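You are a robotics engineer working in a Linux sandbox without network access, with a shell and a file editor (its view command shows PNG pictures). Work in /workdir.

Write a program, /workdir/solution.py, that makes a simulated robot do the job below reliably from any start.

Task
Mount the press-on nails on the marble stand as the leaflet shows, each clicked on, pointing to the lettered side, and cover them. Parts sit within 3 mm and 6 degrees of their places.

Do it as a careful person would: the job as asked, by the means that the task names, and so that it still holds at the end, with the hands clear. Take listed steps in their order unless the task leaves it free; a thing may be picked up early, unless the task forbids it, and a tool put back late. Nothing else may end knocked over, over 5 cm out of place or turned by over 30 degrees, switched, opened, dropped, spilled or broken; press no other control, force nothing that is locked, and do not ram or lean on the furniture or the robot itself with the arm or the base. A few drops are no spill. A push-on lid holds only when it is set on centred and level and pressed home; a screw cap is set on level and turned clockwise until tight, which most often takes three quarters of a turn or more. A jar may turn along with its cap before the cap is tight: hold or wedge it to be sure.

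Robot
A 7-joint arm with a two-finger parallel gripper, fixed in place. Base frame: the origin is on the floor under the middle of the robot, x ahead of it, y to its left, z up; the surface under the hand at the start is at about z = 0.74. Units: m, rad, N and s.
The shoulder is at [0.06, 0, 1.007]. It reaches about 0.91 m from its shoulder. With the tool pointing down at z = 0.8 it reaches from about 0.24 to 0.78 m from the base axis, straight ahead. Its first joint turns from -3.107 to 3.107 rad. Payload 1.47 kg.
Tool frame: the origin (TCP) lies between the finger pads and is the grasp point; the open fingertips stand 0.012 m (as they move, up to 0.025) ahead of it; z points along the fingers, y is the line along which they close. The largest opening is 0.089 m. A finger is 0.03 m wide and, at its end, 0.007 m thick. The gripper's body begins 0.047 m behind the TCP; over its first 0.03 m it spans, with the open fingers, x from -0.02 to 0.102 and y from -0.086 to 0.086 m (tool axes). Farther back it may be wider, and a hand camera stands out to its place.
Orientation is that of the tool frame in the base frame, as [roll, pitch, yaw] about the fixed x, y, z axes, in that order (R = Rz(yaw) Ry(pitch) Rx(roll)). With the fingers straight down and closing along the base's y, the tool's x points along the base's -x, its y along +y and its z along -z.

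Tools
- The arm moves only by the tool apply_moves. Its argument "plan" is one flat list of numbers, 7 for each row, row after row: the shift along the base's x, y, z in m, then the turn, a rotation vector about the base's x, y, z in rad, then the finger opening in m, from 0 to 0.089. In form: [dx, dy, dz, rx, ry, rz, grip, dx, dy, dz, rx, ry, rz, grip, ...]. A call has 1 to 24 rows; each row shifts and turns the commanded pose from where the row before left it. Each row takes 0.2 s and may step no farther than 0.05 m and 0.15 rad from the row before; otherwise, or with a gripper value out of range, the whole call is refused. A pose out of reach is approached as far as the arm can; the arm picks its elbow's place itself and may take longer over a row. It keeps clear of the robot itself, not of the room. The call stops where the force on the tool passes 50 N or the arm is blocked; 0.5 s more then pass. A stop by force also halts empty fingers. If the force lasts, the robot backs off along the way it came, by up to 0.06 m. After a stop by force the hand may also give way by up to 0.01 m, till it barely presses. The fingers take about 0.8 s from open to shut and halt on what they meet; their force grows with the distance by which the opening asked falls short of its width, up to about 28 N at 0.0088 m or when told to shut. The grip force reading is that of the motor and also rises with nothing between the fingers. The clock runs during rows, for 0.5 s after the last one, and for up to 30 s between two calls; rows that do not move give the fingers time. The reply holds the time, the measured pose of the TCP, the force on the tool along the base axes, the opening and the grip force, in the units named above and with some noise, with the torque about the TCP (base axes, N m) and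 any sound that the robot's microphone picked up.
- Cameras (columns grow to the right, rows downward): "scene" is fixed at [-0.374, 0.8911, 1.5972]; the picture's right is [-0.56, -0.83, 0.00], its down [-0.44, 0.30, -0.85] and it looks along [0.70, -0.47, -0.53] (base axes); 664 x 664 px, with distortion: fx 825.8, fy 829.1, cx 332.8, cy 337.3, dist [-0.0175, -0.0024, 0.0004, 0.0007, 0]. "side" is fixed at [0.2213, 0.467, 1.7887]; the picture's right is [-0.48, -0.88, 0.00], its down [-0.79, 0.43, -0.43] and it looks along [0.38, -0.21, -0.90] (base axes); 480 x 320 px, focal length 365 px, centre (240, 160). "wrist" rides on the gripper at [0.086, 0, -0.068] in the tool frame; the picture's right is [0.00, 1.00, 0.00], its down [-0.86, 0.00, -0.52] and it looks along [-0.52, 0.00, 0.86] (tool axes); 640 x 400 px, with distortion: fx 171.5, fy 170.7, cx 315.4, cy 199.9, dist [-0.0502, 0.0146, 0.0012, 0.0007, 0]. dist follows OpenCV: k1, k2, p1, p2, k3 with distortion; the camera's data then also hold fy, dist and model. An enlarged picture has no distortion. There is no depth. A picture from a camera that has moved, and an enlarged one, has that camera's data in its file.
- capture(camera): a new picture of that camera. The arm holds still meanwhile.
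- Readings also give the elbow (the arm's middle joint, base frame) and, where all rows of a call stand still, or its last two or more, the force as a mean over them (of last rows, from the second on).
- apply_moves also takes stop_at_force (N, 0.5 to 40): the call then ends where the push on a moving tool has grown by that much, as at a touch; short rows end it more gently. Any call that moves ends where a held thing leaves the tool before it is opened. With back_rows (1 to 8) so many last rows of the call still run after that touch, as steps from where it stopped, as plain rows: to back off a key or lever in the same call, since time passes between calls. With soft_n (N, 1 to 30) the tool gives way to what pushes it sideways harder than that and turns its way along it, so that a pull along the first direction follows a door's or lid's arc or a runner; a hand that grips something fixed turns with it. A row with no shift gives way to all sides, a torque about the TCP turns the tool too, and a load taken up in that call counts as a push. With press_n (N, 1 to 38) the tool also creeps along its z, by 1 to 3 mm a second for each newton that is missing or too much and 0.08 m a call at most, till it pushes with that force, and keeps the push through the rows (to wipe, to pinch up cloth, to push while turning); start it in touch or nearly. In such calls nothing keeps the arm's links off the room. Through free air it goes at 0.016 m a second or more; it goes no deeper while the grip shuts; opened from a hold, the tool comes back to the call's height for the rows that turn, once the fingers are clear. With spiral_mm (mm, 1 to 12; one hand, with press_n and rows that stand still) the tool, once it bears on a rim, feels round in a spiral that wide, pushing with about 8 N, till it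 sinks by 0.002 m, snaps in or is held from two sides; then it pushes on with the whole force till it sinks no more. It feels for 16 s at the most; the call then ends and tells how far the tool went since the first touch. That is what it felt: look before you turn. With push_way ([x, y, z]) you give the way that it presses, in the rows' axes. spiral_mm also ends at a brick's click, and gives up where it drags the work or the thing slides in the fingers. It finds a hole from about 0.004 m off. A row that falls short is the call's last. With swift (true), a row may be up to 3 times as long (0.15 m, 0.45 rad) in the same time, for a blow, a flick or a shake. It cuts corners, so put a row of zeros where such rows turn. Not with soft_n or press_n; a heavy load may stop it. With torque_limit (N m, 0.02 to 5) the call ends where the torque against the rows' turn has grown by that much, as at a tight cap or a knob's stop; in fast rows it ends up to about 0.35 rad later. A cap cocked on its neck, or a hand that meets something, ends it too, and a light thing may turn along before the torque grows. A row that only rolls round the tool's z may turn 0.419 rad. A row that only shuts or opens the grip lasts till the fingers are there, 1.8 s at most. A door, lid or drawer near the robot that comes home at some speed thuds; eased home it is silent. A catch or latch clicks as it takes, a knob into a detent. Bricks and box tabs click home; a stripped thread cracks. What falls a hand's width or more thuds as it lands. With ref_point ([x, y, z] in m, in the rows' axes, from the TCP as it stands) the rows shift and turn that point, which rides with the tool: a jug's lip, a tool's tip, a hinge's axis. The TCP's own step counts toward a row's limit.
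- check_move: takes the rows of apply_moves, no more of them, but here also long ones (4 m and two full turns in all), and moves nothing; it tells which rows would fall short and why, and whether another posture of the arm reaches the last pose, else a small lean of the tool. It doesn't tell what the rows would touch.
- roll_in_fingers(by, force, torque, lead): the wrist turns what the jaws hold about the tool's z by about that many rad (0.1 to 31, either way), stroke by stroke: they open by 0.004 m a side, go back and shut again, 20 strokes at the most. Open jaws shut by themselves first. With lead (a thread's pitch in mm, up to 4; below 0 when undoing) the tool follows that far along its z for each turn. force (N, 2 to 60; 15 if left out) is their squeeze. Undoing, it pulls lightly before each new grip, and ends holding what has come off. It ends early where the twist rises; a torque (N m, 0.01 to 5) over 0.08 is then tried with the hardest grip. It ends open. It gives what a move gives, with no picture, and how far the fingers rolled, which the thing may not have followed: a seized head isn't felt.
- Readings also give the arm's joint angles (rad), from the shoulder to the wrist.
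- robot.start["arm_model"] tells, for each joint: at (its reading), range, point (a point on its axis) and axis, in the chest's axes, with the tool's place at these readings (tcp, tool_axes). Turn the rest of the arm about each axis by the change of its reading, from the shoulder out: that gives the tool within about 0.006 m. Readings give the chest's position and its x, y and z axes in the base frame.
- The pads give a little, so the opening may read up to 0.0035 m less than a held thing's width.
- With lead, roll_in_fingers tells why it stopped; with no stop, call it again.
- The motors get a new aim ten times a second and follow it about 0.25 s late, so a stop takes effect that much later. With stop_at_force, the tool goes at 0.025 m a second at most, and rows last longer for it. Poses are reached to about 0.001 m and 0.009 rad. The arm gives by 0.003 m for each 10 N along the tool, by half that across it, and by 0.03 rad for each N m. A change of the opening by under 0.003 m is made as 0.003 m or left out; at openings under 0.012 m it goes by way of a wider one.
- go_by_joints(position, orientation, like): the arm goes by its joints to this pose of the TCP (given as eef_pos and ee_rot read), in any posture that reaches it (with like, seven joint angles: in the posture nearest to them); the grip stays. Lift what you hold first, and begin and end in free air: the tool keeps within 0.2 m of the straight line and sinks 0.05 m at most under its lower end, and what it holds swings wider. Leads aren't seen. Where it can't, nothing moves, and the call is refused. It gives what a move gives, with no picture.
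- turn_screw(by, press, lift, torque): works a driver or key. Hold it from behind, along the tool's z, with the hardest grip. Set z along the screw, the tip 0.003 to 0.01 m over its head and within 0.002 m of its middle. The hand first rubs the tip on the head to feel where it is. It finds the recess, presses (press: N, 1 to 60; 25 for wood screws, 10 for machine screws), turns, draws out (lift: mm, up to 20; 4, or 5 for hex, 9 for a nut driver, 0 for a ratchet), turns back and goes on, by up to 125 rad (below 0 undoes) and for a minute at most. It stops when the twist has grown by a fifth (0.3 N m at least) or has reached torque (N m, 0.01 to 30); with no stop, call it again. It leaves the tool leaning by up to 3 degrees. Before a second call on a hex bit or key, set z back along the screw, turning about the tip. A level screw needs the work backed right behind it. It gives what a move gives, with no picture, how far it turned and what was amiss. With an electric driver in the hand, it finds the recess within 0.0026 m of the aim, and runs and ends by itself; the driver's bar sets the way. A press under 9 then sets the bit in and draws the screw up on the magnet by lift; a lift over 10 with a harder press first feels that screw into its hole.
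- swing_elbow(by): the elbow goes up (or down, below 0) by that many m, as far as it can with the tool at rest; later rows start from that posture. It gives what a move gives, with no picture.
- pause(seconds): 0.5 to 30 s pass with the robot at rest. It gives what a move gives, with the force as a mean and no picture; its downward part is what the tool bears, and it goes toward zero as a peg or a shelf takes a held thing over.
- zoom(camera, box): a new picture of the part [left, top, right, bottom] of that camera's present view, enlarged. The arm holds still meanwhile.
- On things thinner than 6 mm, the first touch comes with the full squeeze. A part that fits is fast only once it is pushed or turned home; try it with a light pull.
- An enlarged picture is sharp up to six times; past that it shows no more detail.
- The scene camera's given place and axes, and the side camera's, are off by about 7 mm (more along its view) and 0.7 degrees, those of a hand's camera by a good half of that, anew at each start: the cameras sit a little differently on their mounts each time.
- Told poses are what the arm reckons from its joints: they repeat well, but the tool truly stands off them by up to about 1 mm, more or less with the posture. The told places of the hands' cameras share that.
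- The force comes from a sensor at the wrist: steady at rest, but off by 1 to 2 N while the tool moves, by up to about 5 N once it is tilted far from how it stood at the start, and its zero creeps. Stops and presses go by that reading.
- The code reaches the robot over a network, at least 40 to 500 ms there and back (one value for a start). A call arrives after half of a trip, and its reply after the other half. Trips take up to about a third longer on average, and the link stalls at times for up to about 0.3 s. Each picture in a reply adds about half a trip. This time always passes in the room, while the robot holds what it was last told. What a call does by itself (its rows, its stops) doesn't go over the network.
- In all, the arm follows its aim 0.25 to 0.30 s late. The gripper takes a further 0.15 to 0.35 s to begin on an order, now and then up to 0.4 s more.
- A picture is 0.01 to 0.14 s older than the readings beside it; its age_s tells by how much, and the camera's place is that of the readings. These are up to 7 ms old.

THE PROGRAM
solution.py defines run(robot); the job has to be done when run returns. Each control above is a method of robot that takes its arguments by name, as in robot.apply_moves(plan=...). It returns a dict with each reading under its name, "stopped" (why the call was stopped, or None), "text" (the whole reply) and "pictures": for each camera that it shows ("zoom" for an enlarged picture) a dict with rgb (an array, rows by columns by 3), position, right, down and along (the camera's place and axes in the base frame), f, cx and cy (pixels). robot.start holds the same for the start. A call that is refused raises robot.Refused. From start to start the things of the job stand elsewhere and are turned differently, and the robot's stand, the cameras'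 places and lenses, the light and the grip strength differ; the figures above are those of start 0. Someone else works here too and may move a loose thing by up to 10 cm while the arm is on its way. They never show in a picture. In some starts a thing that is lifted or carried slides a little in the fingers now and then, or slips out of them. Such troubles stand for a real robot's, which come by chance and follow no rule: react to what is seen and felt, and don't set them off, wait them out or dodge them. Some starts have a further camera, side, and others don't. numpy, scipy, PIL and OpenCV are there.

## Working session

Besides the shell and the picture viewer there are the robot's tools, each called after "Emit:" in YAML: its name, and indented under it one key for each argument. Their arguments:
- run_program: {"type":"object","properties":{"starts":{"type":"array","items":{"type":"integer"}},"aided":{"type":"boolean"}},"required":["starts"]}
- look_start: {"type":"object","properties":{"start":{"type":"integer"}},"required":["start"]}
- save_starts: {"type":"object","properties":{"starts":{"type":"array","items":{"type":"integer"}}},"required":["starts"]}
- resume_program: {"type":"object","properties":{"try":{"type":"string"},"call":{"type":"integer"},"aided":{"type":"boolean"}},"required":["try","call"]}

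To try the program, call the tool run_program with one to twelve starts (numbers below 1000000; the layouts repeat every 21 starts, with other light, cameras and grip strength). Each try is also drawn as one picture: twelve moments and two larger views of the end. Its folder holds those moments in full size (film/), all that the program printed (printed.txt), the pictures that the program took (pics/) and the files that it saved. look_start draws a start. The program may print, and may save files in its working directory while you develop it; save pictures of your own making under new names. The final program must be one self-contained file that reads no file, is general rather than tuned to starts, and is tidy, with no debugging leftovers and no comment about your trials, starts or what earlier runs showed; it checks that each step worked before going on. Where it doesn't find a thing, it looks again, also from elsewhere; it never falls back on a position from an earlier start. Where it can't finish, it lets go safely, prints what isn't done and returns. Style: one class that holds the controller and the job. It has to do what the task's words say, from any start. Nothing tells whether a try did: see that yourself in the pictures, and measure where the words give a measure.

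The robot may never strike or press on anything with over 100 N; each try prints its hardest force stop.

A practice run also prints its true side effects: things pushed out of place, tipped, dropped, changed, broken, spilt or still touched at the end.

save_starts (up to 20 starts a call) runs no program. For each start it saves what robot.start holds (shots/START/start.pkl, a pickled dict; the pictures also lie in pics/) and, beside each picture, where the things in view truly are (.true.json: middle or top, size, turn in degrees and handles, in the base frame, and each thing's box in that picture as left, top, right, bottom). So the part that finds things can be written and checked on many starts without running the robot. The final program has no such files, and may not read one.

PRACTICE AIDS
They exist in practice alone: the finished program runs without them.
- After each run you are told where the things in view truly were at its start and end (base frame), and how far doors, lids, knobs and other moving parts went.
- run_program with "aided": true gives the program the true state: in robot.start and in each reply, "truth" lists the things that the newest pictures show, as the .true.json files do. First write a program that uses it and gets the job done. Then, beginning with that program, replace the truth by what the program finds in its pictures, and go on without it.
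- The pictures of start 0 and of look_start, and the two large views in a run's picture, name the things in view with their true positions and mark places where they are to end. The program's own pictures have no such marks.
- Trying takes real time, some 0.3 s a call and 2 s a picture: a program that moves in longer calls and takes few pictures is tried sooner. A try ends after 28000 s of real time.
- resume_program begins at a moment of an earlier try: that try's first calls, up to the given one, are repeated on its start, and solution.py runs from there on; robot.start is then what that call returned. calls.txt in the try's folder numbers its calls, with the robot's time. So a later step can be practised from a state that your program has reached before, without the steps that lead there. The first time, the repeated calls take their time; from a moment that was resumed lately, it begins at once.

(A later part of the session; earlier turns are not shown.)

```bash
cd /workdir; cat src/b_motion.py src/c_camera.py
```

```text
    # ---- Kinematics and clearance

    def forward(self, joints):
        """Tool pose, joint points and joint axes for rows of joint angles."""
        arm = self.arm
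        axes, shift = np.tile(np.eye(3), (len(joints), 1, 1)), np.zeros((len(joints), 3))
        points, directions = [], []
        for i in range(7):
            points.append(axes @ arm.points[i] + shift)
            directions.append(axes @ arm.axes[i])
            axes = axes @ turn(np.outer(joints[:, i] - arm.at[i], arm.axes[i]))
            shift = points[-1] - axes @ arm.points[i]
        return axes @ arm.tcp + shift, axes @ arm.tool, np.stack(points, 1), np.stack(directions, 1)

    def inverse(self, tcp, axes, seeds, rounds=30):
        """Joint angles near the seeds for tool poses, and by how much they miss."""
        joints = np.array(seeds, float)
        low, high = self.arm.low + 0.1, self.arm.high - 0.1
        low[3], low[6], high[6] = 0.6, -9, 9
        for _ in range(rounds):
            at, now, points, directions = self.forward(joints)
            miss = np.c_[tcp - at, 0.25 * rotvec(axes @ now.transpose(0, 2, 1))]
            jacobian = np.concatenate([np.cross(directions, at[:, None] - points), 0.25 * directions], 2)
            normal = jacobian.transpose(0, 2, 1) @ jacobian + 3e-4 * np.eye(6)
            step = (jacobian @ np.linalg.solve(normal, miss[..., None]))[..., 0]
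            joints = np.clip(joints + step / np.maximum(1, np.abs(step).max(1, keepdims=True) / 0.35), low, high)
        return joints, np.linalg.norm(miss, axis=1)

    def compliance(self):
        """How the tool shifts and turns under the force and the torque that it bears."""
        tcp, axes, points, directions = (part[0] for part in self.forward(self.joints[None]))
        jacobian, both = np.c_[np.cross(directions, tcp - points), directions].T, np.kron(np.eye(2), axes)
        return (jacobian * JOINT_GIVE) @ jacobian.T + both @ HAND_GIVE @ both.T

    def postures(self, tcp, axes):
        """The best posture for each tool pose and its cost, which is infinite where there is none."""
        swings = (-1.3, -0.7, 0, 0.7, 1.3)
        count = len(swings) + 1
        seeds = np.array([row for p in tcp for row in [self.joints] + [
            [heading(p - self.shoulder) + 1.2 * k, -0.1 - 0.5 * abs(k), -0.9 * k, 1.9, -0.5 * k, 1.4, 0]
            for k in swings]])
        tcp, axes = np.repeat(tcp, count, 0), np.repeat(axes, count, 0)
        rest = self.forward(seeds)[1].transpose(0, 2, 1) @ axes
        seeds[:, 6] += np.arctan2(rest[:, 1, 0] - rest[:, 0, 1], rest[:, 0, 0] + rest[:, 1, 1])
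        joints, miss = self.inverse(tcp, axes, seeds)
        joints[:, 6] = wrap(joints[:, 6])
        elbow = self.forward(joints)[2][:, 3, 2]
        margin = np.minimum(joints - self.arm.low, self.arm.high - joints).min(1)
        gap = self.arm_clearance(joints, self.solids())
        cost = (0.15 * np.abs(joints - self.joints).sum(1) + 10 * np.maximum(0, 0.45 - margin)
                + 3 * np.maximum(0, 1.0 - joints[:, 3]) + 8 * np.maximum(0, joints[:, 3] - FOLDED + 0.35)
                + 3 * np.maximum(0, 0.5 - np.abs(joints[:, 5]))
                + 6 * np.maximum(0, self.shoulder[2] + 0.17 - elbow) + 60 * np.maximum(0, 0.03 - gap))
        cost[(miss > 1 * MM) | (margin < 0.2) | (joints[:, 3] > FOLDED) | (gap < 5 * MM)] = np.inf
        best = cost.reshape(-1, count).argmin(1) + np.arange(0, len(cost), count)
        return joints[best], cost[best]

    @staticmethod
    def solid(thing, length, width, bottom, top, rounding=0, offset=(0, 0)):
        """A box with rounded upright edges that rides with a thing."""
        centre = thing.place + thing.axes @ np.array([*offset, (bottom + top) / 2]) * MM
        return Record(axes=thing.axes, centre=centre, rounding=rounding * MM,
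                      half=np.array([length, width, top - bottom]) * MM / 2)

    def scenery(self):
        """The tall things that have no part in the job."""
        if self.leaflet is None:
            return []
        sloping = pose("leaflet", self.leaflet.place, self.leaflet.axes @ turn([LEAFLET[2] - np.pi / 2, 0, 0]))
        return self.clutter + [self.solid(sloping, LEAFLET[0] + 6, 170, -60, LEAFLET[1] + 3, offset=(0, 83))]

    def floors(self):
        """What parts may rest on, with the tops set low, since fingertips work close above them."""
        boxes = [(pose("table", self.table * UP, np.eye(3)), (5000, 5000, 0, self.haze))]
        boxes += [(board, BOARD) for board in self.boards]
        boxes += [(self.stand, box) for box in (MARBLE, PLATE) if self.stand]
        return [self.solid(thing, *box[:2], -500, box[3] - SKIN / MM) for thing, box in boxes]

    def obstacles(self, without=None):
        """What the hand must not brush."""
        found = self.scenery()
        nails = [part.place for part in self.parts if part.kind in NAILS and part.seat is None]
        if nails and self.boards:
            board = min(self.boards, key=lambda board: np.linalg.norm(nails - board.place, axis=1).min())
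            found += [self.solid(board, 6.5, 6.5, 0, 15, 3.2, peg) for peg in PEGS]
        return found + [solid for thing in self.things() if thing not in (without, self.held, self.ignored)
                        for solid in self.bulk(thing)]

    def bulk(self, thing):
        if thing.kind == "cover":
            return [self.solid(thing, *COVER), self.solid(thing, 16, 16, 66, 84, 8)]
        if thing.kind == "holder":
            return [self.solid(thing, 20, 20, 0, 38, 10), self.solid(thing, 7, 7, 38, 46, 3.5)]
        length, width = NAILS[thing.kind]
        return [self.solid(thing, 13, 13, 0, 14, 6.5), self.solid(thing, length, width, 11, 17, 5, (0.08 * length, 0))]

    def solids(self, without=None):
        return self.floors() + self.obstacles(without)

    def things(self):
        return self.parts + [self.cover] * bool(self.cover)

    def floor(self, points):
        """The height of what lies under points."""
        height = np.full(points.shape[:-1], self.table)
        for solid in self.floors()[1:]:
            over = (np.abs((points - solid.centre) @ solid.axes) < solid.half - MM)[..., :2].all(-1)
            height[over] = np.maximum(height[over], solid.centre[2] + solid.half[2] + SKIN)
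        return height

    @staticmethod
    def distance(points, solids):
        """Signed distance from each point to the nearest solid."""
        nearest = np.full(points.shape[:-1], 1.0)
        flat = points.reshape(-1, 3)
        middle = flat.mean(0)
        spread = np.linalg.norm(flat - middle, axis=1).max()
        for solid in solids:
            if np.linalg.norm(solid.centre - middle) > spread + np.linalg.norm(solid.half) + 0.12:
                continue
            x, y, z = np.moveaxis(np.abs((points - solid.centre) @ solid.axes) - solid.half, -1, 0)
            x, y = x + solid.rounding, y + solid.rounding
            side = np.hypot(np.maximum(x, 0), np.maximum(y, 0)) + np.minimum(np.maximum(x, y), 0) - solid.rounding
            nearest = np.minimum(nearest, np.hypot(np.maximum(side, 0), np.maximum(z, 0))
                                 + np.minimum(np.maximum(side, z), 0))
        return nearest

    @staticmethod
    def hand_balls(opening):
        """Balls (x, y, z, radius in the tool frame) that cover the fingers, the body and the camera."""
        half, tip = opening / 2 / MM, fingertip(opening) / MM
        balls = []
        for side in (-1, 1):
            balls += [(x, side * (half + y), tip, 0) for x in np.linspace(-15, 15, 9) for y in (0, 3.5, 7)]
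            balls += [(x, side * (half + 3.5), tip - z, 3.5) for x in (-12, 12) for z in range(5, 40, 6)]
            balls += [(x, side * (half + 9), tip - z, 4.5) for x in (-4, 4) for z in (12, 20, 28)]
            balls += [(0, side * (half + y), tip - z, r) for y, z, r in ((7, 42, 13), (23, 54, 13), (38, 65, 13))]
        balls += [(0, y, z, r) for y in (-26, 0, 26) for z, r in ((-68, 30), (-95, 34), (-125, 39))]
        balls += [(-41, y, z, 17) for y in (-9, 9) for z in (-89, -107)]
        balls += [(91, 0, -78, 23), (68, 0, -96, 13), (48, 0, -110, 13), (0, 0, -170, 58)]
        return np.array(balls) * MM

    def hand_clearance(self, tcp, axes, opening, solids, load=None):
        """The least gap round the hand, and round the points that it carries, for each tool pose."""
        balls = self.hand_balls(opening)
        if load is not None:
            balls = np.vstack([balls, np.c_[load, np.zeros(len(load))]])
        points = balls[:, :3] @ axes.transpose(0, 2, 1) + tcp[:, None]
        return (self.distance(points, solids) - balls[:, 3]).min(1)

    def arm_clearance(self, joints, solids):
        """The least gap round the forearm and the wrist for each posture."""
        tcp, axes, points, _ = self.forward(joints)
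        balls = [points[:, 3] + (points[:, 4] - points[:, 3]) * share for share in np.linspace(0, 1, 7)]
        balls += [tcp - axes[:, :, 2] * back for back in (0.21, 0.25)]
        return (self.distance(np.stack(balls, 1), solids) - 0.062).min(1)

    def load(self):
        """Points on the held thing, in the tool frame."""
        thing = self.held
        return thing and BODIES[thing.kind] @ thing.axes_in_hand.T + thing.place_in_hand

    # ---- Motion

    def read(self, reply):
        self.tcp = np.array(reply["eef_pos"], float)
        self.axes = Rotation.from_euler("xyz", reply["ee_rot"]).as_matrix()
        self.joints = np.array(reply["joint angles"], float)
        self.width = reply["width"]
        self.wrench = np.r_[reply["ft_force"], reply["moment"]]
        self.stopped = reply["stopped"]
        self.snapped |= any(sound in str(reply.get("heard")) for sound in ("snap", "click"))
        thing = self.held
        if thing is not None:
            thing.axes, thing.place = self.axes @ thing.axes_in_hand, self.tcp + self.axes @ thing.place_in_hand
            if self.width < 5 * MM:
                raise self.lose(thing, "slipped out of the fingers")

    def settle(self):
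        self.read(self.robot.pause(seconds=0.5))

    def rows(self, shift, twist=(0, 0, 0), count=1, **options):
        """Shifts and turns the commanded pose in equal rows; tells whether they all ran."""
        row = [float(value) for value in (*np.divide(shift, count), *np.divide(twist, count), self.grip)]
        for done in range(0, count, 24):
            self.read(self.robot.apply_moves(plan=row * min(24, count - done), **options))
            if self.stopped:
                return False
        return True

    def move(self, tcp, axes=None, step=0.02, **options):
        """Goes in a straight line; tells whether it got there without a stop."""
        shift = tcp - self.tcp
        twist = np.zeros(3) if axes is None else rotvec(axes @ self.axes.T)
        count = int(np.ceil(max(np.linalg.norm(shift) / step, np.linalg.norm(twist) / 0.1, 1)))
        return self.rows(shift, twist, count, **options)

        self.grip = float(np.clip(opening, 0, WIDE_OPEN))
        self.rows((0, 0, 0))

    def reach(self, tcp, axes=None, within=0.6 * MM):
        """Goes a short way in free air and takes out what the joints' friction leaves over."""
        for _ in range(3):
            if not self.move(tcp, axes, stop_at_force=6) and np.linalg.norm(tcp - self.tcp) > 3 * MM:
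                raise Setback("the hand met something on its way")
            self.settle()
            if np.linalg.norm((tcp - self.tcp) * (1, 1, 0.5)) < within:
                break

    def rise(self, height):
        self.move(self.tcp + height * UP, step=0.012)

    def stand_clear(self, opening):
        """Rises as far as the fingers need to move freely, and sets them."""
        spots = self.tcp + np.arange(0, 0.2, 0.01)[:, None] * UP
        axes, solids = np.array([self.axes] * len(spots)), self.solids()
        gap = np.min([self.hand_clearance(spots, axes, span, solids) for span in np.linspace(self.width, opening, 4)], 0)
        self.move(spots[np.minimum(gap, 0.012).argmax()], step=0.012)
        self.set_grip(opening)

    def feel_down(self, depth, force=2.5, step=MM):
        """Goes straight down till the hand meets something; tells whether it did."""
        goal, met = self.tcp[2] - depth, None
        while self.tcp[2] > goal + 0.3 * MM:
            if self.move(np.r_[self.tcp[:2], goal], step=step, stop_at_force=force):
                self.settle()
                return False
            self.settle()
            if met is not None and met - self.tcp[2] < 0.6 * MM:
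                break
            met = self.tcp[2]
        return True

    def route(self, tcp, axes, joints, height, inward):
        """Postures that lead to a pose: up to a height, across (bowed towards the base) and down."""
        start, end = self.tcp.copy(), np.array(tcp)
        start[2], end[2] = max(start[2], height), max(end[2], height)
        change = np.abs(joints - self.joints)
        hops = int(np.ceil(max(change[:6].max() / 0.5, change[6] / 1.5, np.linalg.norm(end - start) / 0.15,
                               3 if inward else 1)))
        share = np.linspace(0, 1, hops + 1)[:, None]
        seeds = self.joints + share * (joints - self.joints)
        seeds[:, 6] = np.clip(seeds[:, 6], self.arm.low[6] + 0.3, self.arm.high[6] - 0.3)
        places = start + share * (end - start)
        places[:, :2] -= inward * np.sin(np.pi * share) * unit(places[:, :2] - self.shoulder[:2])
        radial = places[:, :2] - self.shoulder[:2]
        places[1:-1, :2] += (unit(radial) * np.maximum(0, 0.27 - np.linalg.norm(radial, axis=1))[:, None])[1:-1]
        at, turns, points, _ = self.forward(seeds)
        wrist = places + points[:, 5] - at - self.shoulder
        places[1:-1] += (unit(wrist + 0.1 * UP) * np.maximum(0, 0.29 - np.linalg.norm(wrist, axis=1))[:, None])[1:-1]
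        path = self.inverse(places, turns, seeds, 15)[0]
        return np.vstack([self.joints, path, joints])

    def route_clearance(self, path, solids):
        """The least gap along a route, less what its two ends lack of a comfortable one."""
        fine = np.vstack([np.linspace(a, b, 7) for a, b in zip(path, path[1:])])
        tcp, axes = self.forward(fine)[:2]
        gap = np.minimum(self.hand_clearance(tcp, axes, self.grip if self.held is None else self.width, solids,
                                             self.load()), self.arm_clearance(fine, solids))
        wanted = np.full(len(gap), 0.018)
        wanted[:7], wanted[-7:] = min(0.018, gap[0] - 2 * MM), min(0.018, gap[-1] - 2 * MM)
        if np.abs(path[1:-1, 6]).max() > self.arm.high[6] - 0.04 or path[2:-2, 3].max(initial=0) > FOLDED:
            return -1.0
        return (gap - wanted).min()

    def travel(self, tcp, axes, joints=None):
        """Goes to a pose in free air by the lowest clear route."""
        if joints is None:
            found, cost = self.postures(tcp[None], axes[None])
            if not np.isfinite(cost[0]):
                raise Setback("a pose is out of reach")
            joints = found[0]
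        solids = self.solids()
        lowest = min(self.tcp[2], tcp[2])
        routes = (self.route(tcp, axes, joints, lowest + rise, inward)
                  for rise in (0, 0.02, 0.04, 0.06, 0.09, 0.13, 0.18, 0.25) for inward in (0, 0.1))
        path = next((path for path in routes if self.route_clearance(path, solids) >= 0), None)
        if path is None:
            self.retreat()
            raise Setback("no clear route was found")
        places, turns = self.forward(path)[:2]
        places[-1], turns[-1] = tcp, axes
        for i in range(1, len(path)):
            if i < len(path) - 1 and min(np.abs(path[i] - ends).max() for ends in (self.joints, joints)) < 0.03:
                continue
            if not self.hop(places[i], turns[i], path[i]):
                self.retreat()
                raise Setback("the arm was held up on its way")

    def hop(self, tcp, axes, joints):
        """Goes a short way by the joints or, if that is refused, in a straight line; tells whether it got there."""
        try:
            self.read(self.robot.go_by_joints(
                position=tcp.tolist(), orientation=Rotation.from_matrix(axes).as_euler("xyz").tolist(),
                like=np.clip(joints, self.arm.low, self.arm.high).tolist()))
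        except self.robot.Refused:
            self.move(tcp, axes)
        return not self.stopped and np.linalg.norm(tcp - self.tcp) < 0.015

    def retreat(self):
        """Lifts the hand up and away from the shoulder, and unbends the arm there."""
        outward = unit((self.tcp - self.shoulder) * (1, 1, 0))
        self.rise(max(0.0, self.table + 0.16 - self.tcp[2]))
        spot = np.r_[self.shoulder[:2], self.table + 0.24] + 0.47 * outward
        self.move(spot)
        yaws = np.arange(0, 360, 45) * DEG
        axes = np.array([hand_axes(yaw) for yaw in yaws])
        joints, cost = self.postures(np.array([spot] * len(axes)), axes)
        self.hop(spot, axes[cost.argmin()], joints[cost.argmin()])

    # ---- Pictures

    @staticmethod
    def camera_axes(picture):
        return Rotation.from_matrix(np.transpose([picture[key] for key in ("right", "down", "along")])).as_matrix()

    def picture(self, target, reach):
        """An enlarged picture of the hand camera that shows this much above and below a point."""
        lens = self.lens
        height, width = lens["rgb"].shape[:2]
        seen = (self.axes @ self.mount_axes).T @ (target - self.tcp - self.axes @ self.mount_place)
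        ray = seen[:2] / max(seen[2], 0.02)
        k1, k2 = lens.get("dist", (0, 0))[:2]
        centre = ray * (1 + k1 * (ray @ ray) + k2 * (ray @ ray) ** 2) * lens["f"] + (lens["cx"], lens["cy"])
        half = np.clip(lens["f"] * reach / max(seen[2], 0.02), height / 12, height / 2) * np.array([width / height, 1])
        centre = np.clip(centre, half, (width, height) - half)
        box = [int(round(value)) for value in (*(centre - half), *(centre + half))]
        shot = self.robot.zoom(camera="wrist", box=box)["pictures"]["zoom"]
        return self.view(shot, self.tcp, self.axes, self.width)

    def view(self, shot, tcp, axes, opening):
        rgb = np.asarray(shot["rgb"], np.float32)
        return Record(rgb=rgb, soft=cv2.GaussianBlur(np.sqrt(rgb), (0, 0), 1.0), f=shot["f"],
                      centre=np.array([shot["cx"], shot["cy"]]), place=np.array(shot["position"], float),
                      axes=self.camera_axes(shot), tcp=tcp, tool=axes, opening=opening, classes=None, anchor=None,
                      slack=np.zeros(6))

    def eye(self, view):
        """Where the camera truly stood."""
        error = self.mount_error + view.slack
        return view.place + view.axes @ error[:3], view.axes @ cv2.Rodrigues(error[3:])[0]

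    def project(self, view, points):
        place, axes = self.eye(view)
        seen = (points - place) @ axes
        return seen[..., :2] / np.maximum(seen[..., 2:], 0.01) * view.f + view.centre

    def ground_point(self, view, pixels, height):
        """Where the rays through pixels meet a level plane."""
        place, axes = self.eye(view)
        flat = (np.asarray(pixels, float) - view.centre) / view.f
        rays = np.concatenate([flat, np.ones_like(flat[..., :1])], -1) @ axes.T
        return place + rays * (height - place[2]) / np.minimum(rays[..., 2:], -0.05)

    def camera_pose(self, target, yaw, slant, distance, above=0.0):
        """The tool pose that sees a point at a slant from the vertical, so far above the picture's middle."""
        pitch = np.arctan2(-self.mount_axes[0, 2], self.mount_axes[2, 2])
        axes = hand_axes(yaw, slant + above - pitch)
        sight = level(yaw) * np.sin(slant) - UP * np.cos(slant)
        return target - distance * sight - axes @ self.mount_place, axes

    def face(self, target, distance, slants=(30, 45), yaws=None, above=0.0):
        """Brings the camera to a clear view of a point."""
        yaws = np.arange(0, 360, 20) * DEG if yaws is None else yaws
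        choices = [(yaw, slant * DEG, far, 0.4 * rank + 12 * (far - distance)) for yaw in yaws
                   for rank, slant in enumerate(slants) for far in (distance, distance + 0.04, distance + 0.09)]
        tcp, axes = map(np.array, zip(*(self.camera_pose(target, *choice[:3], above) for choice in choices)))
        eyes = tcp + axes @ self.mount_place
        sight = target + unit(eyes - target)[:, None] * np.arange(0.012, 0.12, 0.006)[:, None]
        hidden = np.maximum(0, 0.008 - self.distance(sight, self.solids()[1:])).max(1)
        cost = np.array([choice[3] for choice in choices]) + 300 * hidden
        clear = np.flatnonzero(self.hand_clearance(tcp, axes, self.grip, self.solids()) > 0.02)
        if len(clear):
            joints, effort = self.postures(tcp[clear], axes[clear])
            total = cost[clear] + effort
            if np.isfinite(total.min()):
                best = total.argmin()
                self.travel(tcp[clear[best]], axes[clear[best]], joints[best])
                self.settle()
                return
        raise Setback("no clear view was found")

    def sidestep(self):
        """Shifts the camera for the second picture of a pair."""
        spots = self.tcp + np.array([0.06 * side * self.axes[:, 1] + rise * UP for rise in (0.01, 0.05) for side in (1, -1)])
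        axes, solids = np.array([self.axes] * len(spots)), self.solids()
        joints, miss = self.inverse(spots, axes, [self.joints] * len(spots))
        gap = np.minimum(self.hand_clearance(spots, axes, self.grip, solids), self.arm_clearance(joints, solids))
        free = (gap > 0.012) & (miss < MM)
        if not free.any():
            raise Setback("there was no room for a second picture")
        self.move(spots[free.argmax()])
        self.settle()

    def tiles(self):
        """Overlapping pictures of all the table that is in reach, from other places after each search in vain."""
        side = 1 if self.tcp[1] >= 0 else -1
        far, near = TILES[self.vain_searches % 2]
        for radius, slant, yaw in [(0.68, 30, a) for a in far] + [(0.37, 8, a) for a in near]:
            if self.vain_searches > 1:
                radius, slant, yaw = np.array([radius, slant, yaw]) + self.chance.uniform(-1, 1, 3) * (0.06, 8, 3)
            yaw *= side * DEG
            target = np.r_[self.shoulder[:2], self.table] + radius * level(yaw)
            try:
                self.face(target, 0.36 / np.cos(slant * DEG), (slant,), yaw + np.array([0, -10, 10]) * DEG, 20 * DEG)
            except Setback as setback:
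                print(f"A view is left out: {setback}.")
            yield self.picture(target, 0.18)
```

```bash
cd /workdir; cat src/d_vision.py src/e_survey.py
```

```text
    # ---- Colours

    def set_balance(self, views):
        """Takes the pale green table top as the reference for colour and brightness."""
        pixels = np.vstack([view.rgb[::6, ::6].reshape(-1, 3) for view in views]) + 1
        tint = np.log(pixels[:, [0, 2]] / pixels[:, 1:2])
        greenish = (tint.sum(1) < -0.06) & (tint[:, 0] < 0.05) & (tint[:, 1] < 0.1)
        table = pixels[np.linalg.norm(tint - np.median(tint[greenish], 0), axis=1) < 0.04]
        self.balance = (TABLE_TINT / np.median(table / table[:, 1:2], 0)).astype(np.float32)
        self.dim = 0.5 * np.median(table[:, 1])

    def classes(self, view):
        """The colour class of each pixel."""
        if view.classes is None:
            rgb = cv2.GaussianBlur(view.rgb * self.balance, (0, 0), 1.0)
            tone = np.log(rgb + 8)
            red, blue = (np.clip(100 * (tone[..., i] - tone[..., 1]) + 128.5, 0, 255).astype(np.uint8) for i in (0, 2))
            view.classes = NEAREST_COLOUR[red, blue]
            view.classes[(view.classes == CLASS["white"]) & (rgb[..., 1] < self.dim)] = CLASS["dark"]
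        return view.classes

    def coloured(self, view, colours):
        return np.isin(self.classes(view), [CLASS[name] for name in colours])

    def silhouette(self, view, pieces):
        mask = np.zeros(view.rgb.shape[:2], np.uint8)
        place, axes = self.eye(view)
        for piece in pieces:
            depth = (piece - place) @ axes[:, 2] - 0.03
            front, back = piece[depth > 0, None], piece[None, depth <= 0]
            share = depth[depth > 0, None] / (depth[depth > 0, None] - depth[None, depth <= 0])
            if len(front):
                paint(mask, self.project(view, np.vstack([front[:, 0], *(front + (back - front) * share[..., None])])))
        return mask

    @staticmethod
    def fingers(view):
        half, tip = view.opening / 2 / MM, fingertip(view.opening) / MM
        shape = np.array([(x, half + y, tip + z) for x in (-16, 16)
                          for y, z in ((0, 1), (9, 1), (0, -40), (24, -40), (52, -70))]) * MM
        return [(shape * (1, side, 1)) @ view.tool.T + view.tcp for side in (-1, 1)]

    def sightings(self, view):
        """Patches that have the colour and the size of a part and do not belong to a known thing.

        The knob of a cover that has fallen may be lower, and in front of the leaflet.
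        """
        place, axes = self.eye(view)
        centre = self.ground_point(view, np.array(view.rgb.shape[1::-1]) / 2, self.table)
        scale = view.f * MM / ((centre - place) @ axes[:, 2])
        taken, leaflet = (cv2.dilate(self.silhouette(view, [piece for thing in things for piece in corners(thing)]),
                                     disc(3 * scale)) for things in (self.things(), [self.leaflet]))
        taken |= self.silhouette(view, self.fingers(view))
        found = []
        for kind, (colours, thin, least, most, height) in LOOKS.items():
            mask = (self.coloured(view, colours) & (taken == 0)).astype(np.uint8)
            if kind == "cover" and self.failures["cover"]:
                height = 50
            else:
                mask[leaflet > 0] = 0
            if kind == "white":
                mask[cv2.dilate(self.pale_ground(view), disc(6 * scale)) > 0] = 0
            mask = cv2.morphologyEx(cv2.morphologyEx(mask, cv2.MORPH_OPEN, disc(thin * scale)),
                                    cv2.MORPH_CLOSE, disc(5 * scale))
            _, _, stats, centres = cv2.connectedComponentsWithStats(mask)
            for area, pixel in zip(stats[1:, cv2.CC_STAT_AREA], centres[1:]):
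                point = self.ground_point(view, pixel, self.table + height * MM)
                area = area * ((point - place) @ axes[:, 2] / view.f / MM) ** 2
                fringe = kind in NAILS and any(other.kind in NAILS and other.kind != kind and other.area > 0.1 * area
                                               and np.linalg.norm(other.place - point) < 0.018 for other in found)
                if least < area < most and not fringe and self.on_table(point) > 0.012 \
                        and self.distance(point, self.scenery()) > -0.005:
                    found.append(Record(kind=kind, place=point, eye=place, ray=unit(point - place), area=area))
        return found

    def pale_ground(self, view):
        """Where the marble or a glare on the cover could be taken for something white."""
        stand = self.stand
        mask = self.silhouette(view, corners(stand, [cuboid(*MARBLE), cuboid(*PLATE)]))
        mask[self.silhouette(view, corners(stand, [cuboid(*PLATE[:2], PLATE[3], PLATE[3])])) > 0] = 0
        mask |= self.silhouette(view, corners(stand, [SHAPES["hole"][0] + (i * HOLE_PITCH, 0, 0) for i in range(-2, 3)]))
        if self.cover:
            mask |= self.silhouette(view, corners(self.cover, [cuboid(*COVER[:2], COVER[3], COVER[3])]))
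        return mask

    def on_table(self, point):
        """How far inside the table's edge a point lies."""
        return cv2.pointPolygonTest(self.table_top, (float(point[0]), float(point[1])), True)

    # ---- Outlines

    def outline(self, view, thing):
        """Points on a thing's outline in a picture, their pixels and the outline's normals there."""
        place, axes = self.eye(view)
        hulls = []
        for piece in corners(thing):
            pixels = self.project(view, piece)
            order = cv2.convexHull(pixels.astype(np.float32), returnPoints=False)[:, 0]
            sides = np.roll(pixels[order], -1, 0) - pixels[order]
            hulls.append((piece[order], pixels[order], sides, unit(sides[:, ::-1] * (1, -1))))
        towards = thing.axes[:, 2] * np.sign((place - thing.place) @ thing.axes[:, 2])
        found = []
        for points, pixels, sides, normals in hulls:
            lengths = np.linalg.norm(sides, axis=1)
            marks = np.r_[0, np.cumsum(lengths)]
            along = np.arange(1.5, marks[-1], 3)
            i = np.searchsorted(marks, along) - 1
            j, share, depth = (i + 1) % len(points), (along - marks[i]) / lengths[i], (points - place) @ axes[:, 2]
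            spots = pixels[i] + sides[i] * share[:, None]
            share = share * depth[i] / (share * depth[i] + (1 - share) * depth[j])
            points = points[i] + (points[j] - points[i]) * share[:, None]
            free = np.ones(len(i), bool)
            for piece, (_, others, _, outward) in zip(corners(thing), hulls):
                outside = ((spots + 2 * normals[i]) @ outward.T - (others * outward).sum(1)).max(1) > 0
                free &= outside | (points @ towards > (piece @ towards).max() + 2.5 * MM)
            found.append(np.c_[points, spots, normals[i]][free])
        found = np.vstack(found)
        found = found[((found[:, 3:5] > 8) & (found[:, 3:5] < np.array(view.rgb.shape[1::-1]) - 8)).all(1)]
        at = found[:, 4].astype(int), found[:, 3].astype(int)
        beside = np.abs((found[:, :3] - view.tcp) @ view.tool[:, 1]) > view.opening / 2 + MM
        hidden = (self.silhouette(view, self.fingers(view))[at] > 0) & beside & (thing.kind != "fingertips")
        if self.held and self.held.kind != thing.kind:
            hidden |= cv2.dilate(self.silhouette(view, corners(self.held)), disc(9))[at] > 0
        return np.split(found[~hidden], [3, 5], 1)

    @staticmethod
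    def edges(view, pixels, normals, reach, faintest):
        """How far along each normal the best edge lies, and whether there is one."""
        steps = np.arange(-reach, reach + 1)
        path = (pixels[:, None] + steps[:, None] * normals[:, None]).astype(np.float32)
        slope = np.gradient(cv2.remap(view.soft, path[..., 0], path[..., 1], cv2.INTER_LINEAR,
                                      borderMode=cv2.BORDER_REPLICATE), axis=1)
        grey = slope.mean(2, keepdims=True)
        strength = np.sqrt((grey ** 2).sum(2) + 6 * ((slope - grey) ** 2).sum(2))
        best = (strength * np.exp(-0.5 * (steps / (0.8 * reach)) ** 2))[:, 1:-1].argmax(1) + 1
        before, peak, after = (strength[np.arange(len(best)), best + k] for k in (-1, 0, 1))
        fine = np.clip(0.5 * (before - after) / np.minimum(before - 2 * peak + after, -1e-6), -1, 1)
        return steps[best] + fine, (peak > faintest) & (peak >= np.maximum(before, after))

    def fit(self, thing, views, play, reaches=(12, 8, 5, 4), frame=np.eye(3), calibrate=False, faintest=0.08):
        """Moves a thing till its outline lies on edges; returns the share of the outline that does.

        play is how far it may be off: three shifts in mm and three turns in degrees, along the frame's axes.
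        To calibrate is to correct the camera's mount too, while the slack given to a picture is taken up as far as
        it can be.  A picture with an anchor shows that part of the hand instead, and only tells of the mount.
        """
        play, gone = np.r_[np.multiply(play[:3], MM), np.multiply(play[3:], DEG)], np.zeros(6)
        if calibrate:
            play = np.concatenate([play, np.repeat([4 * MM, DEG], 3)] + [SLACK * view.slack.any() for view in views])
            gone = np.concatenate([gone, gone] + [view.slack / SLACK for view in views])
        for reach in reaches:
            rows, misses, total = [np.zeros((0, len(play)))], [np.zeros(0)], 0
            for i, view in enumerate(views):
                points, pixels, normals = self.outline(view, view.anchor or thing)
                if len(points):
                    offsets, seen = self.edges(view, pixels, normals, reach, faintest)
                    place, axes = self.eye(view)
                    pull = np.c_[normals * view.f, -((pixels - view.centre) * normals).sum(1)] @ axes.T
                    pull /= ((points - place) @ axes[:, 2])[:, None]
                    row = np.c_[pull @ frame, np.cross(points - thing.place, pull) @ frame] * (view.anchor is None)
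                    if calibrate:
                        camera = np.c_[-pull @ view.axes, -np.cross(points - place, pull) @ axes]
                        row = np.c_[row, camera, np.kron(np.eye(len(views))[i], camera)]
                    rows.append(row[seen] * play)
                    misses.append(offsets[seen])
                    total += len(points)
            rows, misses, step = np.vstack(rows), np.concatenate(misses), np.zeros(len(play))
            for softness in (reach / 2, reach / 3, reach / 4, reach / 5):
                weights = 0.15 / (1 + ((misses - rows @ step) / softness) ** 2)
                step = np.linalg.solve(rows.T @ (rows * weights[:, None]) + np.eye(len(play)),
                                       rows.T @ (weights * misses) - gone)
            gone += step
            change = (step * play).reshape(-1, 6)
            thing.place = thing.place + frame @ change[0, :3]
            thing.axes = turn(frame @ change[0, 3:]) @ thing.axes
            if calibrate:
                self.mount_error = self.mount_error + change[1]
                for view, slack in zip(views, change[2:]):
                    view.slack = view.slack + slack
        return (np.abs(misses - rows @ step) < 1.5).sum() / max(total, 40)

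    def refit(self, thing, view, play, frame, span=2):
        """The best of several fits that begin to each side of a thing's known pose, at steps of span mm."""
        starts = [way for way in product(range(-2, 3), repeat=2) if 0 in way or span > 2]
        guesses = [pose(thing.kind, thing.place + frame[:, :2] @ start * span * MM, thing.axes) for start in starts]
        for guess in guesses:
            guess.share = self.fit(guess, [view], play, (12, 8, 6, 5, 4), frame)
        return max(guesses, key=lambda guess: guess.share - 0.03 * np.linalg.norm(guess.place - thing.place) / span / MM)

    def likeness(self, view, thing, evidence):
        """A map of how well a thing's colours match a picture, by the pixel at which its middle is set."""
        shrink, masks = evidence
        half = 40
        origin = self.project(view, middle(thing))
        stencil = np.zeros((2 * half + 1, 2 * half + 1, 2), np.float32)
        socket = (0, 1) if thing.kind in NAILS and thing.kind != "white" else (2, 0)
        layers = [((self.project(view, piece) - origin) * shrink + half, socket if i else (2, 0))
                  for i, piece in enumerate(corners(thing))]
        for pixels, value in layers[::-1 if (self.eye(view)[0] - thing.place) @ thing.axes[:, 2] > 0 else 1]:
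            paint(stencil, pixels, value)
        return cv2.matchTemplate(cv2.copyMakeBorder(masks, *[half] * 4, cv2.BORDER_CONSTANT), stencil, cv2.TM_CCORR)

    def recognise(self, kind, near, views, known=(), attitude=None, rests=RESTS):
        """The pose of a thing that pictures show near a point, with the share of its outline that they bear out.

        Where its attitude is given, so is its height, and one picture is enough.
        """
        if attitude is None:
            attitudes = [Rotation.from_euler("xyz", (roll, pitch, yaw), degrees=True).as_matrix()
                         for roll, pitch in rests[kind]
                         for yaw in (range(0, 360, 15) if kind in NAILS or roll else (0,))]
            grid, play = np.mgrid[-18:19:1.5, -18:19:1.5, -24:25:2], (6, 6, 6, 20, 20, 20)
        else:
            attitudes, grid, play = [attitude], np.mgrid[-12:13:0.75, -12:13:0.75, :1], (6, 6, 0, 0, 0, 10)
        grid = grid.reshape(3, -1).T * MM + near
        windows, guides = [], []
        for view in views:
            place, axes = self.eye(view)
            shrink = 1.5 / MM * ((near - place) @ axes[:, 2]) / view.f
            corner = self.project(view, near) * shrink - 72
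            white = self.coloured(view, ["white"])
            white |= self.coloured(view, ["dark"]) & (
                cv2.morphologyEx(white.astype(np.uint8), cv2.MORPH_CLOSE, disc(6 / shrink)) > 0)
            masks = np.dstack([white if kind == "white" else self.coloured(view, LOOKS[kind][0]), white])
            masks[self.silhouette(view, [piece for thing in known for piece in corners(thing)]) > 0] = False
            pale = cv2.dilate(self.pale_ground(view), disc(1 / shrink)) > 0
            vague = masks & np.dstack([pale & (kind == "white"), pale])
            masks &= ~vague
            guide = masks[..., 0] | (masks[..., 1] & (kind in NAILS))
            guide = cv2.morphologyEx(guide.astype(np.float32), cv2.MORPH_CLOSE, disc(2 / shrink))
            guides.append(Record(**{**vars(view), "soft": np.dstack([cv2.GaussianBlur(3 * guide, (0, 0), 2)] * 3)}))
            masks = cv2.warpAffine((masks + 0.45 * vague - 0.4).astype(np.float32), np.c_[np.eye(2) * shrink, -corner],
                                   (144, 144))
            windows.append((view, (shrink, masks), corner))

        def scores(thing, points):
            total = 0
            for view, evidence, corner in windows:
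                at = np.clip(self.project(view, points) * evidence[0] - corner + 0.5, 0, 143).astype(int)
                total = total + self.likeness(view, thing, evidence)[at[:, 1], at[:, 0]]
            return total

        def sunk(thing):
            return (self.table - np.vstack(corners(thing))[:, 2].min()) / MM - 3

        guesses = []
        for axes in attitudes:
            guess = pose(kind, near, axes)
            guess.place += near - middle(guess)
            found = scores(guess, grid) - 50 * np.maximum(0, sunk(guess) + (near[2] - grid[:, 2]) / MM)
            guess.place, guess.score = guess.place + grid[found.argmax()] - near, found.max()
            guesses.append(guess)
        guesses.sort(key=lambda guess: -guess.score)
        rests = {tuple(guess.axes[2].round(2)): guess for guess in guesses[::-1]}.values() if kind == "white" else ()
        guesses = [pose(kind, guess.place, guess.axes) for guess in dict.fromkeys([*guesses[:5], *rests]) for _ in range(2)]
        for rank, guess in enumerate(guesses):
            if rank % 2 == 0:
                self.fit(guess, guides, play, (24, 16, 10))
            guess.share = self.fit(guess, views, play, (14, 10, 8, 6, 5, 4)[2 - 2 * (rank % 2):])
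            guess.share -= 0.06 * max(0, sunk(guess))
            guess.score = scores(guess, middle(guess)[None])[0]
        most = max(1.0, *(guess.score for guess in guesses))
        return max(guesses, key=lambda guess: guess.share + guess.score / most)

    def face_cover(self, cover, span, play=1.5):
        """Turns the clear cover about its knob and shifts it till its faint edges match a new picture.

        It may be off by span degrees and play mm.  Returns how well the edges match.
        """
        view = self.picture(middle(cover) - 0.045 * cover.axes[2, 2] * UP, 0.095)
        shade = cv2.GaussianBlur(np.log(view.rgb.mean(2) + 5), (0, 0), 1.2)
        slopes = np.dstack([cv2.Sobel(shade, -1, 1, 0), cv2.Sobel(shade, -1, 0, 1)]) / 8
        slopes[self.silhouette(view, self.fingers(view)) > 0] = 0
        upward, across = (2, 1) if tilt(cover) < 45 * DEG else (1, 2)
        for yaws, shifts, way in ((np.arange(-span, span, 0.5), np.arange(-play, play + 1, 1.5), across),
                                  ([0], np.arange(1.5 - play, play - 1, 0.5), 0),
                                  (np.arange(-10, 11) / 10, np.arange(-8, 9) / 5, across)):
            yaw, shift = np.array(list(product(yaws, shifts))).T
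            axes = turn(np.outer(yaw * DEG, cover.axes[:, upward])) @ cover.axes
            places = (middle(cover) - axes @ cover.axes.T @ (middle(cover) - cover.place)
                      + axes[:, :, way] * shift[:, None] * MM)
            pixels = self.project(view, COVER_WIRES.reshape(-1, 3) @ axes.transpose(0, 2, 1) + places[:, None])
            slope = cv2.remap(slopes, pixels.astype(np.float32), None, cv2.INTER_LINEAR).reshape(len(axes), -1, 10, 2)
            normal = unit((pixels[:, 9::10] - pixels[:, ::10])[..., ::-1] * (1, -1))
            strength = np.linalg.norm(slope, axis=-1).mean(2)
            agreement = (slope.mean(2) * normal).sum(-1) / (strength + 0.002)
            score = ((agreement ** 2 - 0.15) * (strength > 0) / (1 + (strength / 0.05) ** 2)).mean(1)
            cover.place, cover.axes = places[score.argmax()], axes[score.argmax()]
        return 4 * score.max()

    # ---- The lie of the table

    def overhead(self, views, height, weights):
        """A map, seen from straight above, of the weights of the colours that pictures show at a height."""
        values = np.array([weights.get(name, 0) for name in COLOURS], np.float32)
        ground = np.dstack([MAP_GRID, np.full(MAP_GRID.shape[:2], self.table + height * MM)])
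        total, count = np.zeros((2, *ground.shape[:2]), np.float32)
        for view in views:
            pixels = self.project(view, ground).astype(np.float32)
            open_view = 1 - self.silhouette(view, self.fingers(view)).astype(np.float32)
            total += cv2.remap(values[self.classes(view)] * open_view, pixels, None, cv2.INTER_LINEAR)
            count += cv2.remap(open_view, pixels, None, cv2.INTER_LINEAR)
        return total / np.maximum(count, 1)

    def search_map(self, kind, chart, boxes, yaws):
        """Where a pattern of boxes (length, width, offset across, weight) matches a map best, and how well."""
        size = int(max(box[0] for box in boxes) * MM / MAP_STEP * 0.6) + 10
        padded = cv2.copyMakeBorder(chart, size, size, size, size, cv2.BORDER_CONSTANT)
        best = -np.inf, None
        for yaw in yaws:
            axes = turn((yaw - 90) * DEG * UP)
            stencil = np.zeros((2 * size + 1,) * 2, np.float32)
            for length, width, offset, weight in boxes:
                points = (cuboid(length, width, 0, 0) + (0, offset * MM, 0)) @ axes.T
                paint(stencil, points[:, :2] / MAP_STEP + size, weight)
            _, score, _, (column, row) = cv2.minMaxLoc(cv2.matchTemplate(padded, stencil / np.abs(stencil).sum(),
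                                                                         cv2.TM_CCORR))
            if score > best[0]:
                best = score, pose(kind, [*MAP_GRID[row, column], self.table], axes)
        return best

    @staticmethod
    def patches(chart, least):
        """The outlines of the patches of a map that cover at least so many square metres."""
        outlines = cv2.findContours((chart > 0.5).astype(np.uint8), cv2.RETR_EXTERNAL, cv2.CHAIN_APPROX_SIMPLE)[0]
        return [MAP_GRID[outline[:, 0, 1], outline[:, 0, 0]].astype(np.float32) for outline in outlines
                if cv2.contourArea(outline) * MAP_STEP ** 2 > least]

    def map_stand(self, views):
        """Finds the stand; its y axis points away from the lettered side, which faces the robot."""
        chart = self.overhead(views, MARBLE[3], {"white": 1, "dark": 1})
        score, stand = self.search_map("marble", chart, [(MARBLE[0] + 50, MARBLE[1] + 50, 0, -1), (*MARBLE[:2], 0, 1)],
                                       range(-90, 90, 4))
        if score < 0.25 or self.on_table(stand.place) < 0:
            raise Setback("the stand was not found")
        self.fit(stand, views, (8, 8, 0, 0, 0, 3), (10, 6))
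        stand = pose("stand", stand.place, stand.axes)
        self.fit(stand, views, (4, 4, 0, 0, 0, 2), (10, 8, 6, 4), calibrate=not self.calibrated)
        self.place_stand(stand)

    def place_stand(self, stand):
        """Takes a new pose for the stand, and for all that sits on it."""
        for thing in self.things():
            if thing.seat is not None:
                twist = stand.axes @ self.stand.axes.T
                thing.place, thing.axes = stand.place + twist @ (thing.place - self.stand.place), twist @ thing.axes
        self.stand = stand

    def map_table(self, views):
        """Finds the table's edges and the large things that the hand has to keep clear of."""
        chart = cv2.morphologyEx(self.overhead(views, 0, {"table": 1, "mat": 1}), cv2.MORPH_OPEN, disc(9))
        self.table_top = cv2.convexHull(max(self.patches(chart, 0), key=cv2.contourArea))
        inside = paint(np.zeros(chart.shape, np.float32), (self.table_top[:, 0] - MAP_GRID[0, 0]) / MAP_STEP)
        self.clutter, self.boards = [], []
        for patch in self.patches(self.overhead(views, 0, {"cloth": 2}) * inside, 0.003):
            centre, (length, width), yaw = cv2.minAreaRect(patch)
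            heap = pose("cloth", [*centre, self.table], turn(yaw * DEG * UP))
            self.clutter.append(self.solid(heap, length / MM, width / MM, 0, 85, 0.3 * min(length, width) / MM))
        chart = self.overhead(views, BOARD[3], {"wood": 1, "holder": 1}) * inside
        for _ in range(2):
            score, board = self.search_map("board", chart, [(BOARD[0] + 20, BOARD[1] + 20, 0, -1), (*BOARD[:2], 0, 1)],
                                           range(-90, 90, 4))
            if score > 0.45:
                self.fit(board, views, (6, 6, 0, 0, 0, 3), (8, 5, 4))
                self.boards.append(board)
                paint(chart, (corners(board)[0][:, :2] - MAP_GRID[0, 0]) / MAP_STEP, 0)
        chart = self.overhead(views, 0, {"white": 1, "dark": 1, "table": -1}) * inside
        _, self.leaflet = self.search_map("leaflet", chart, [(LEAFLET[0] + 60, 60, 0, -1), (LEAFLET[0], 30, 15, 1)],
                                          range(-45, 46, 3))
        self.fit(self.leaflet, views, (10, 10, 0, 0, 0, 3), (10, 6, 4))
```

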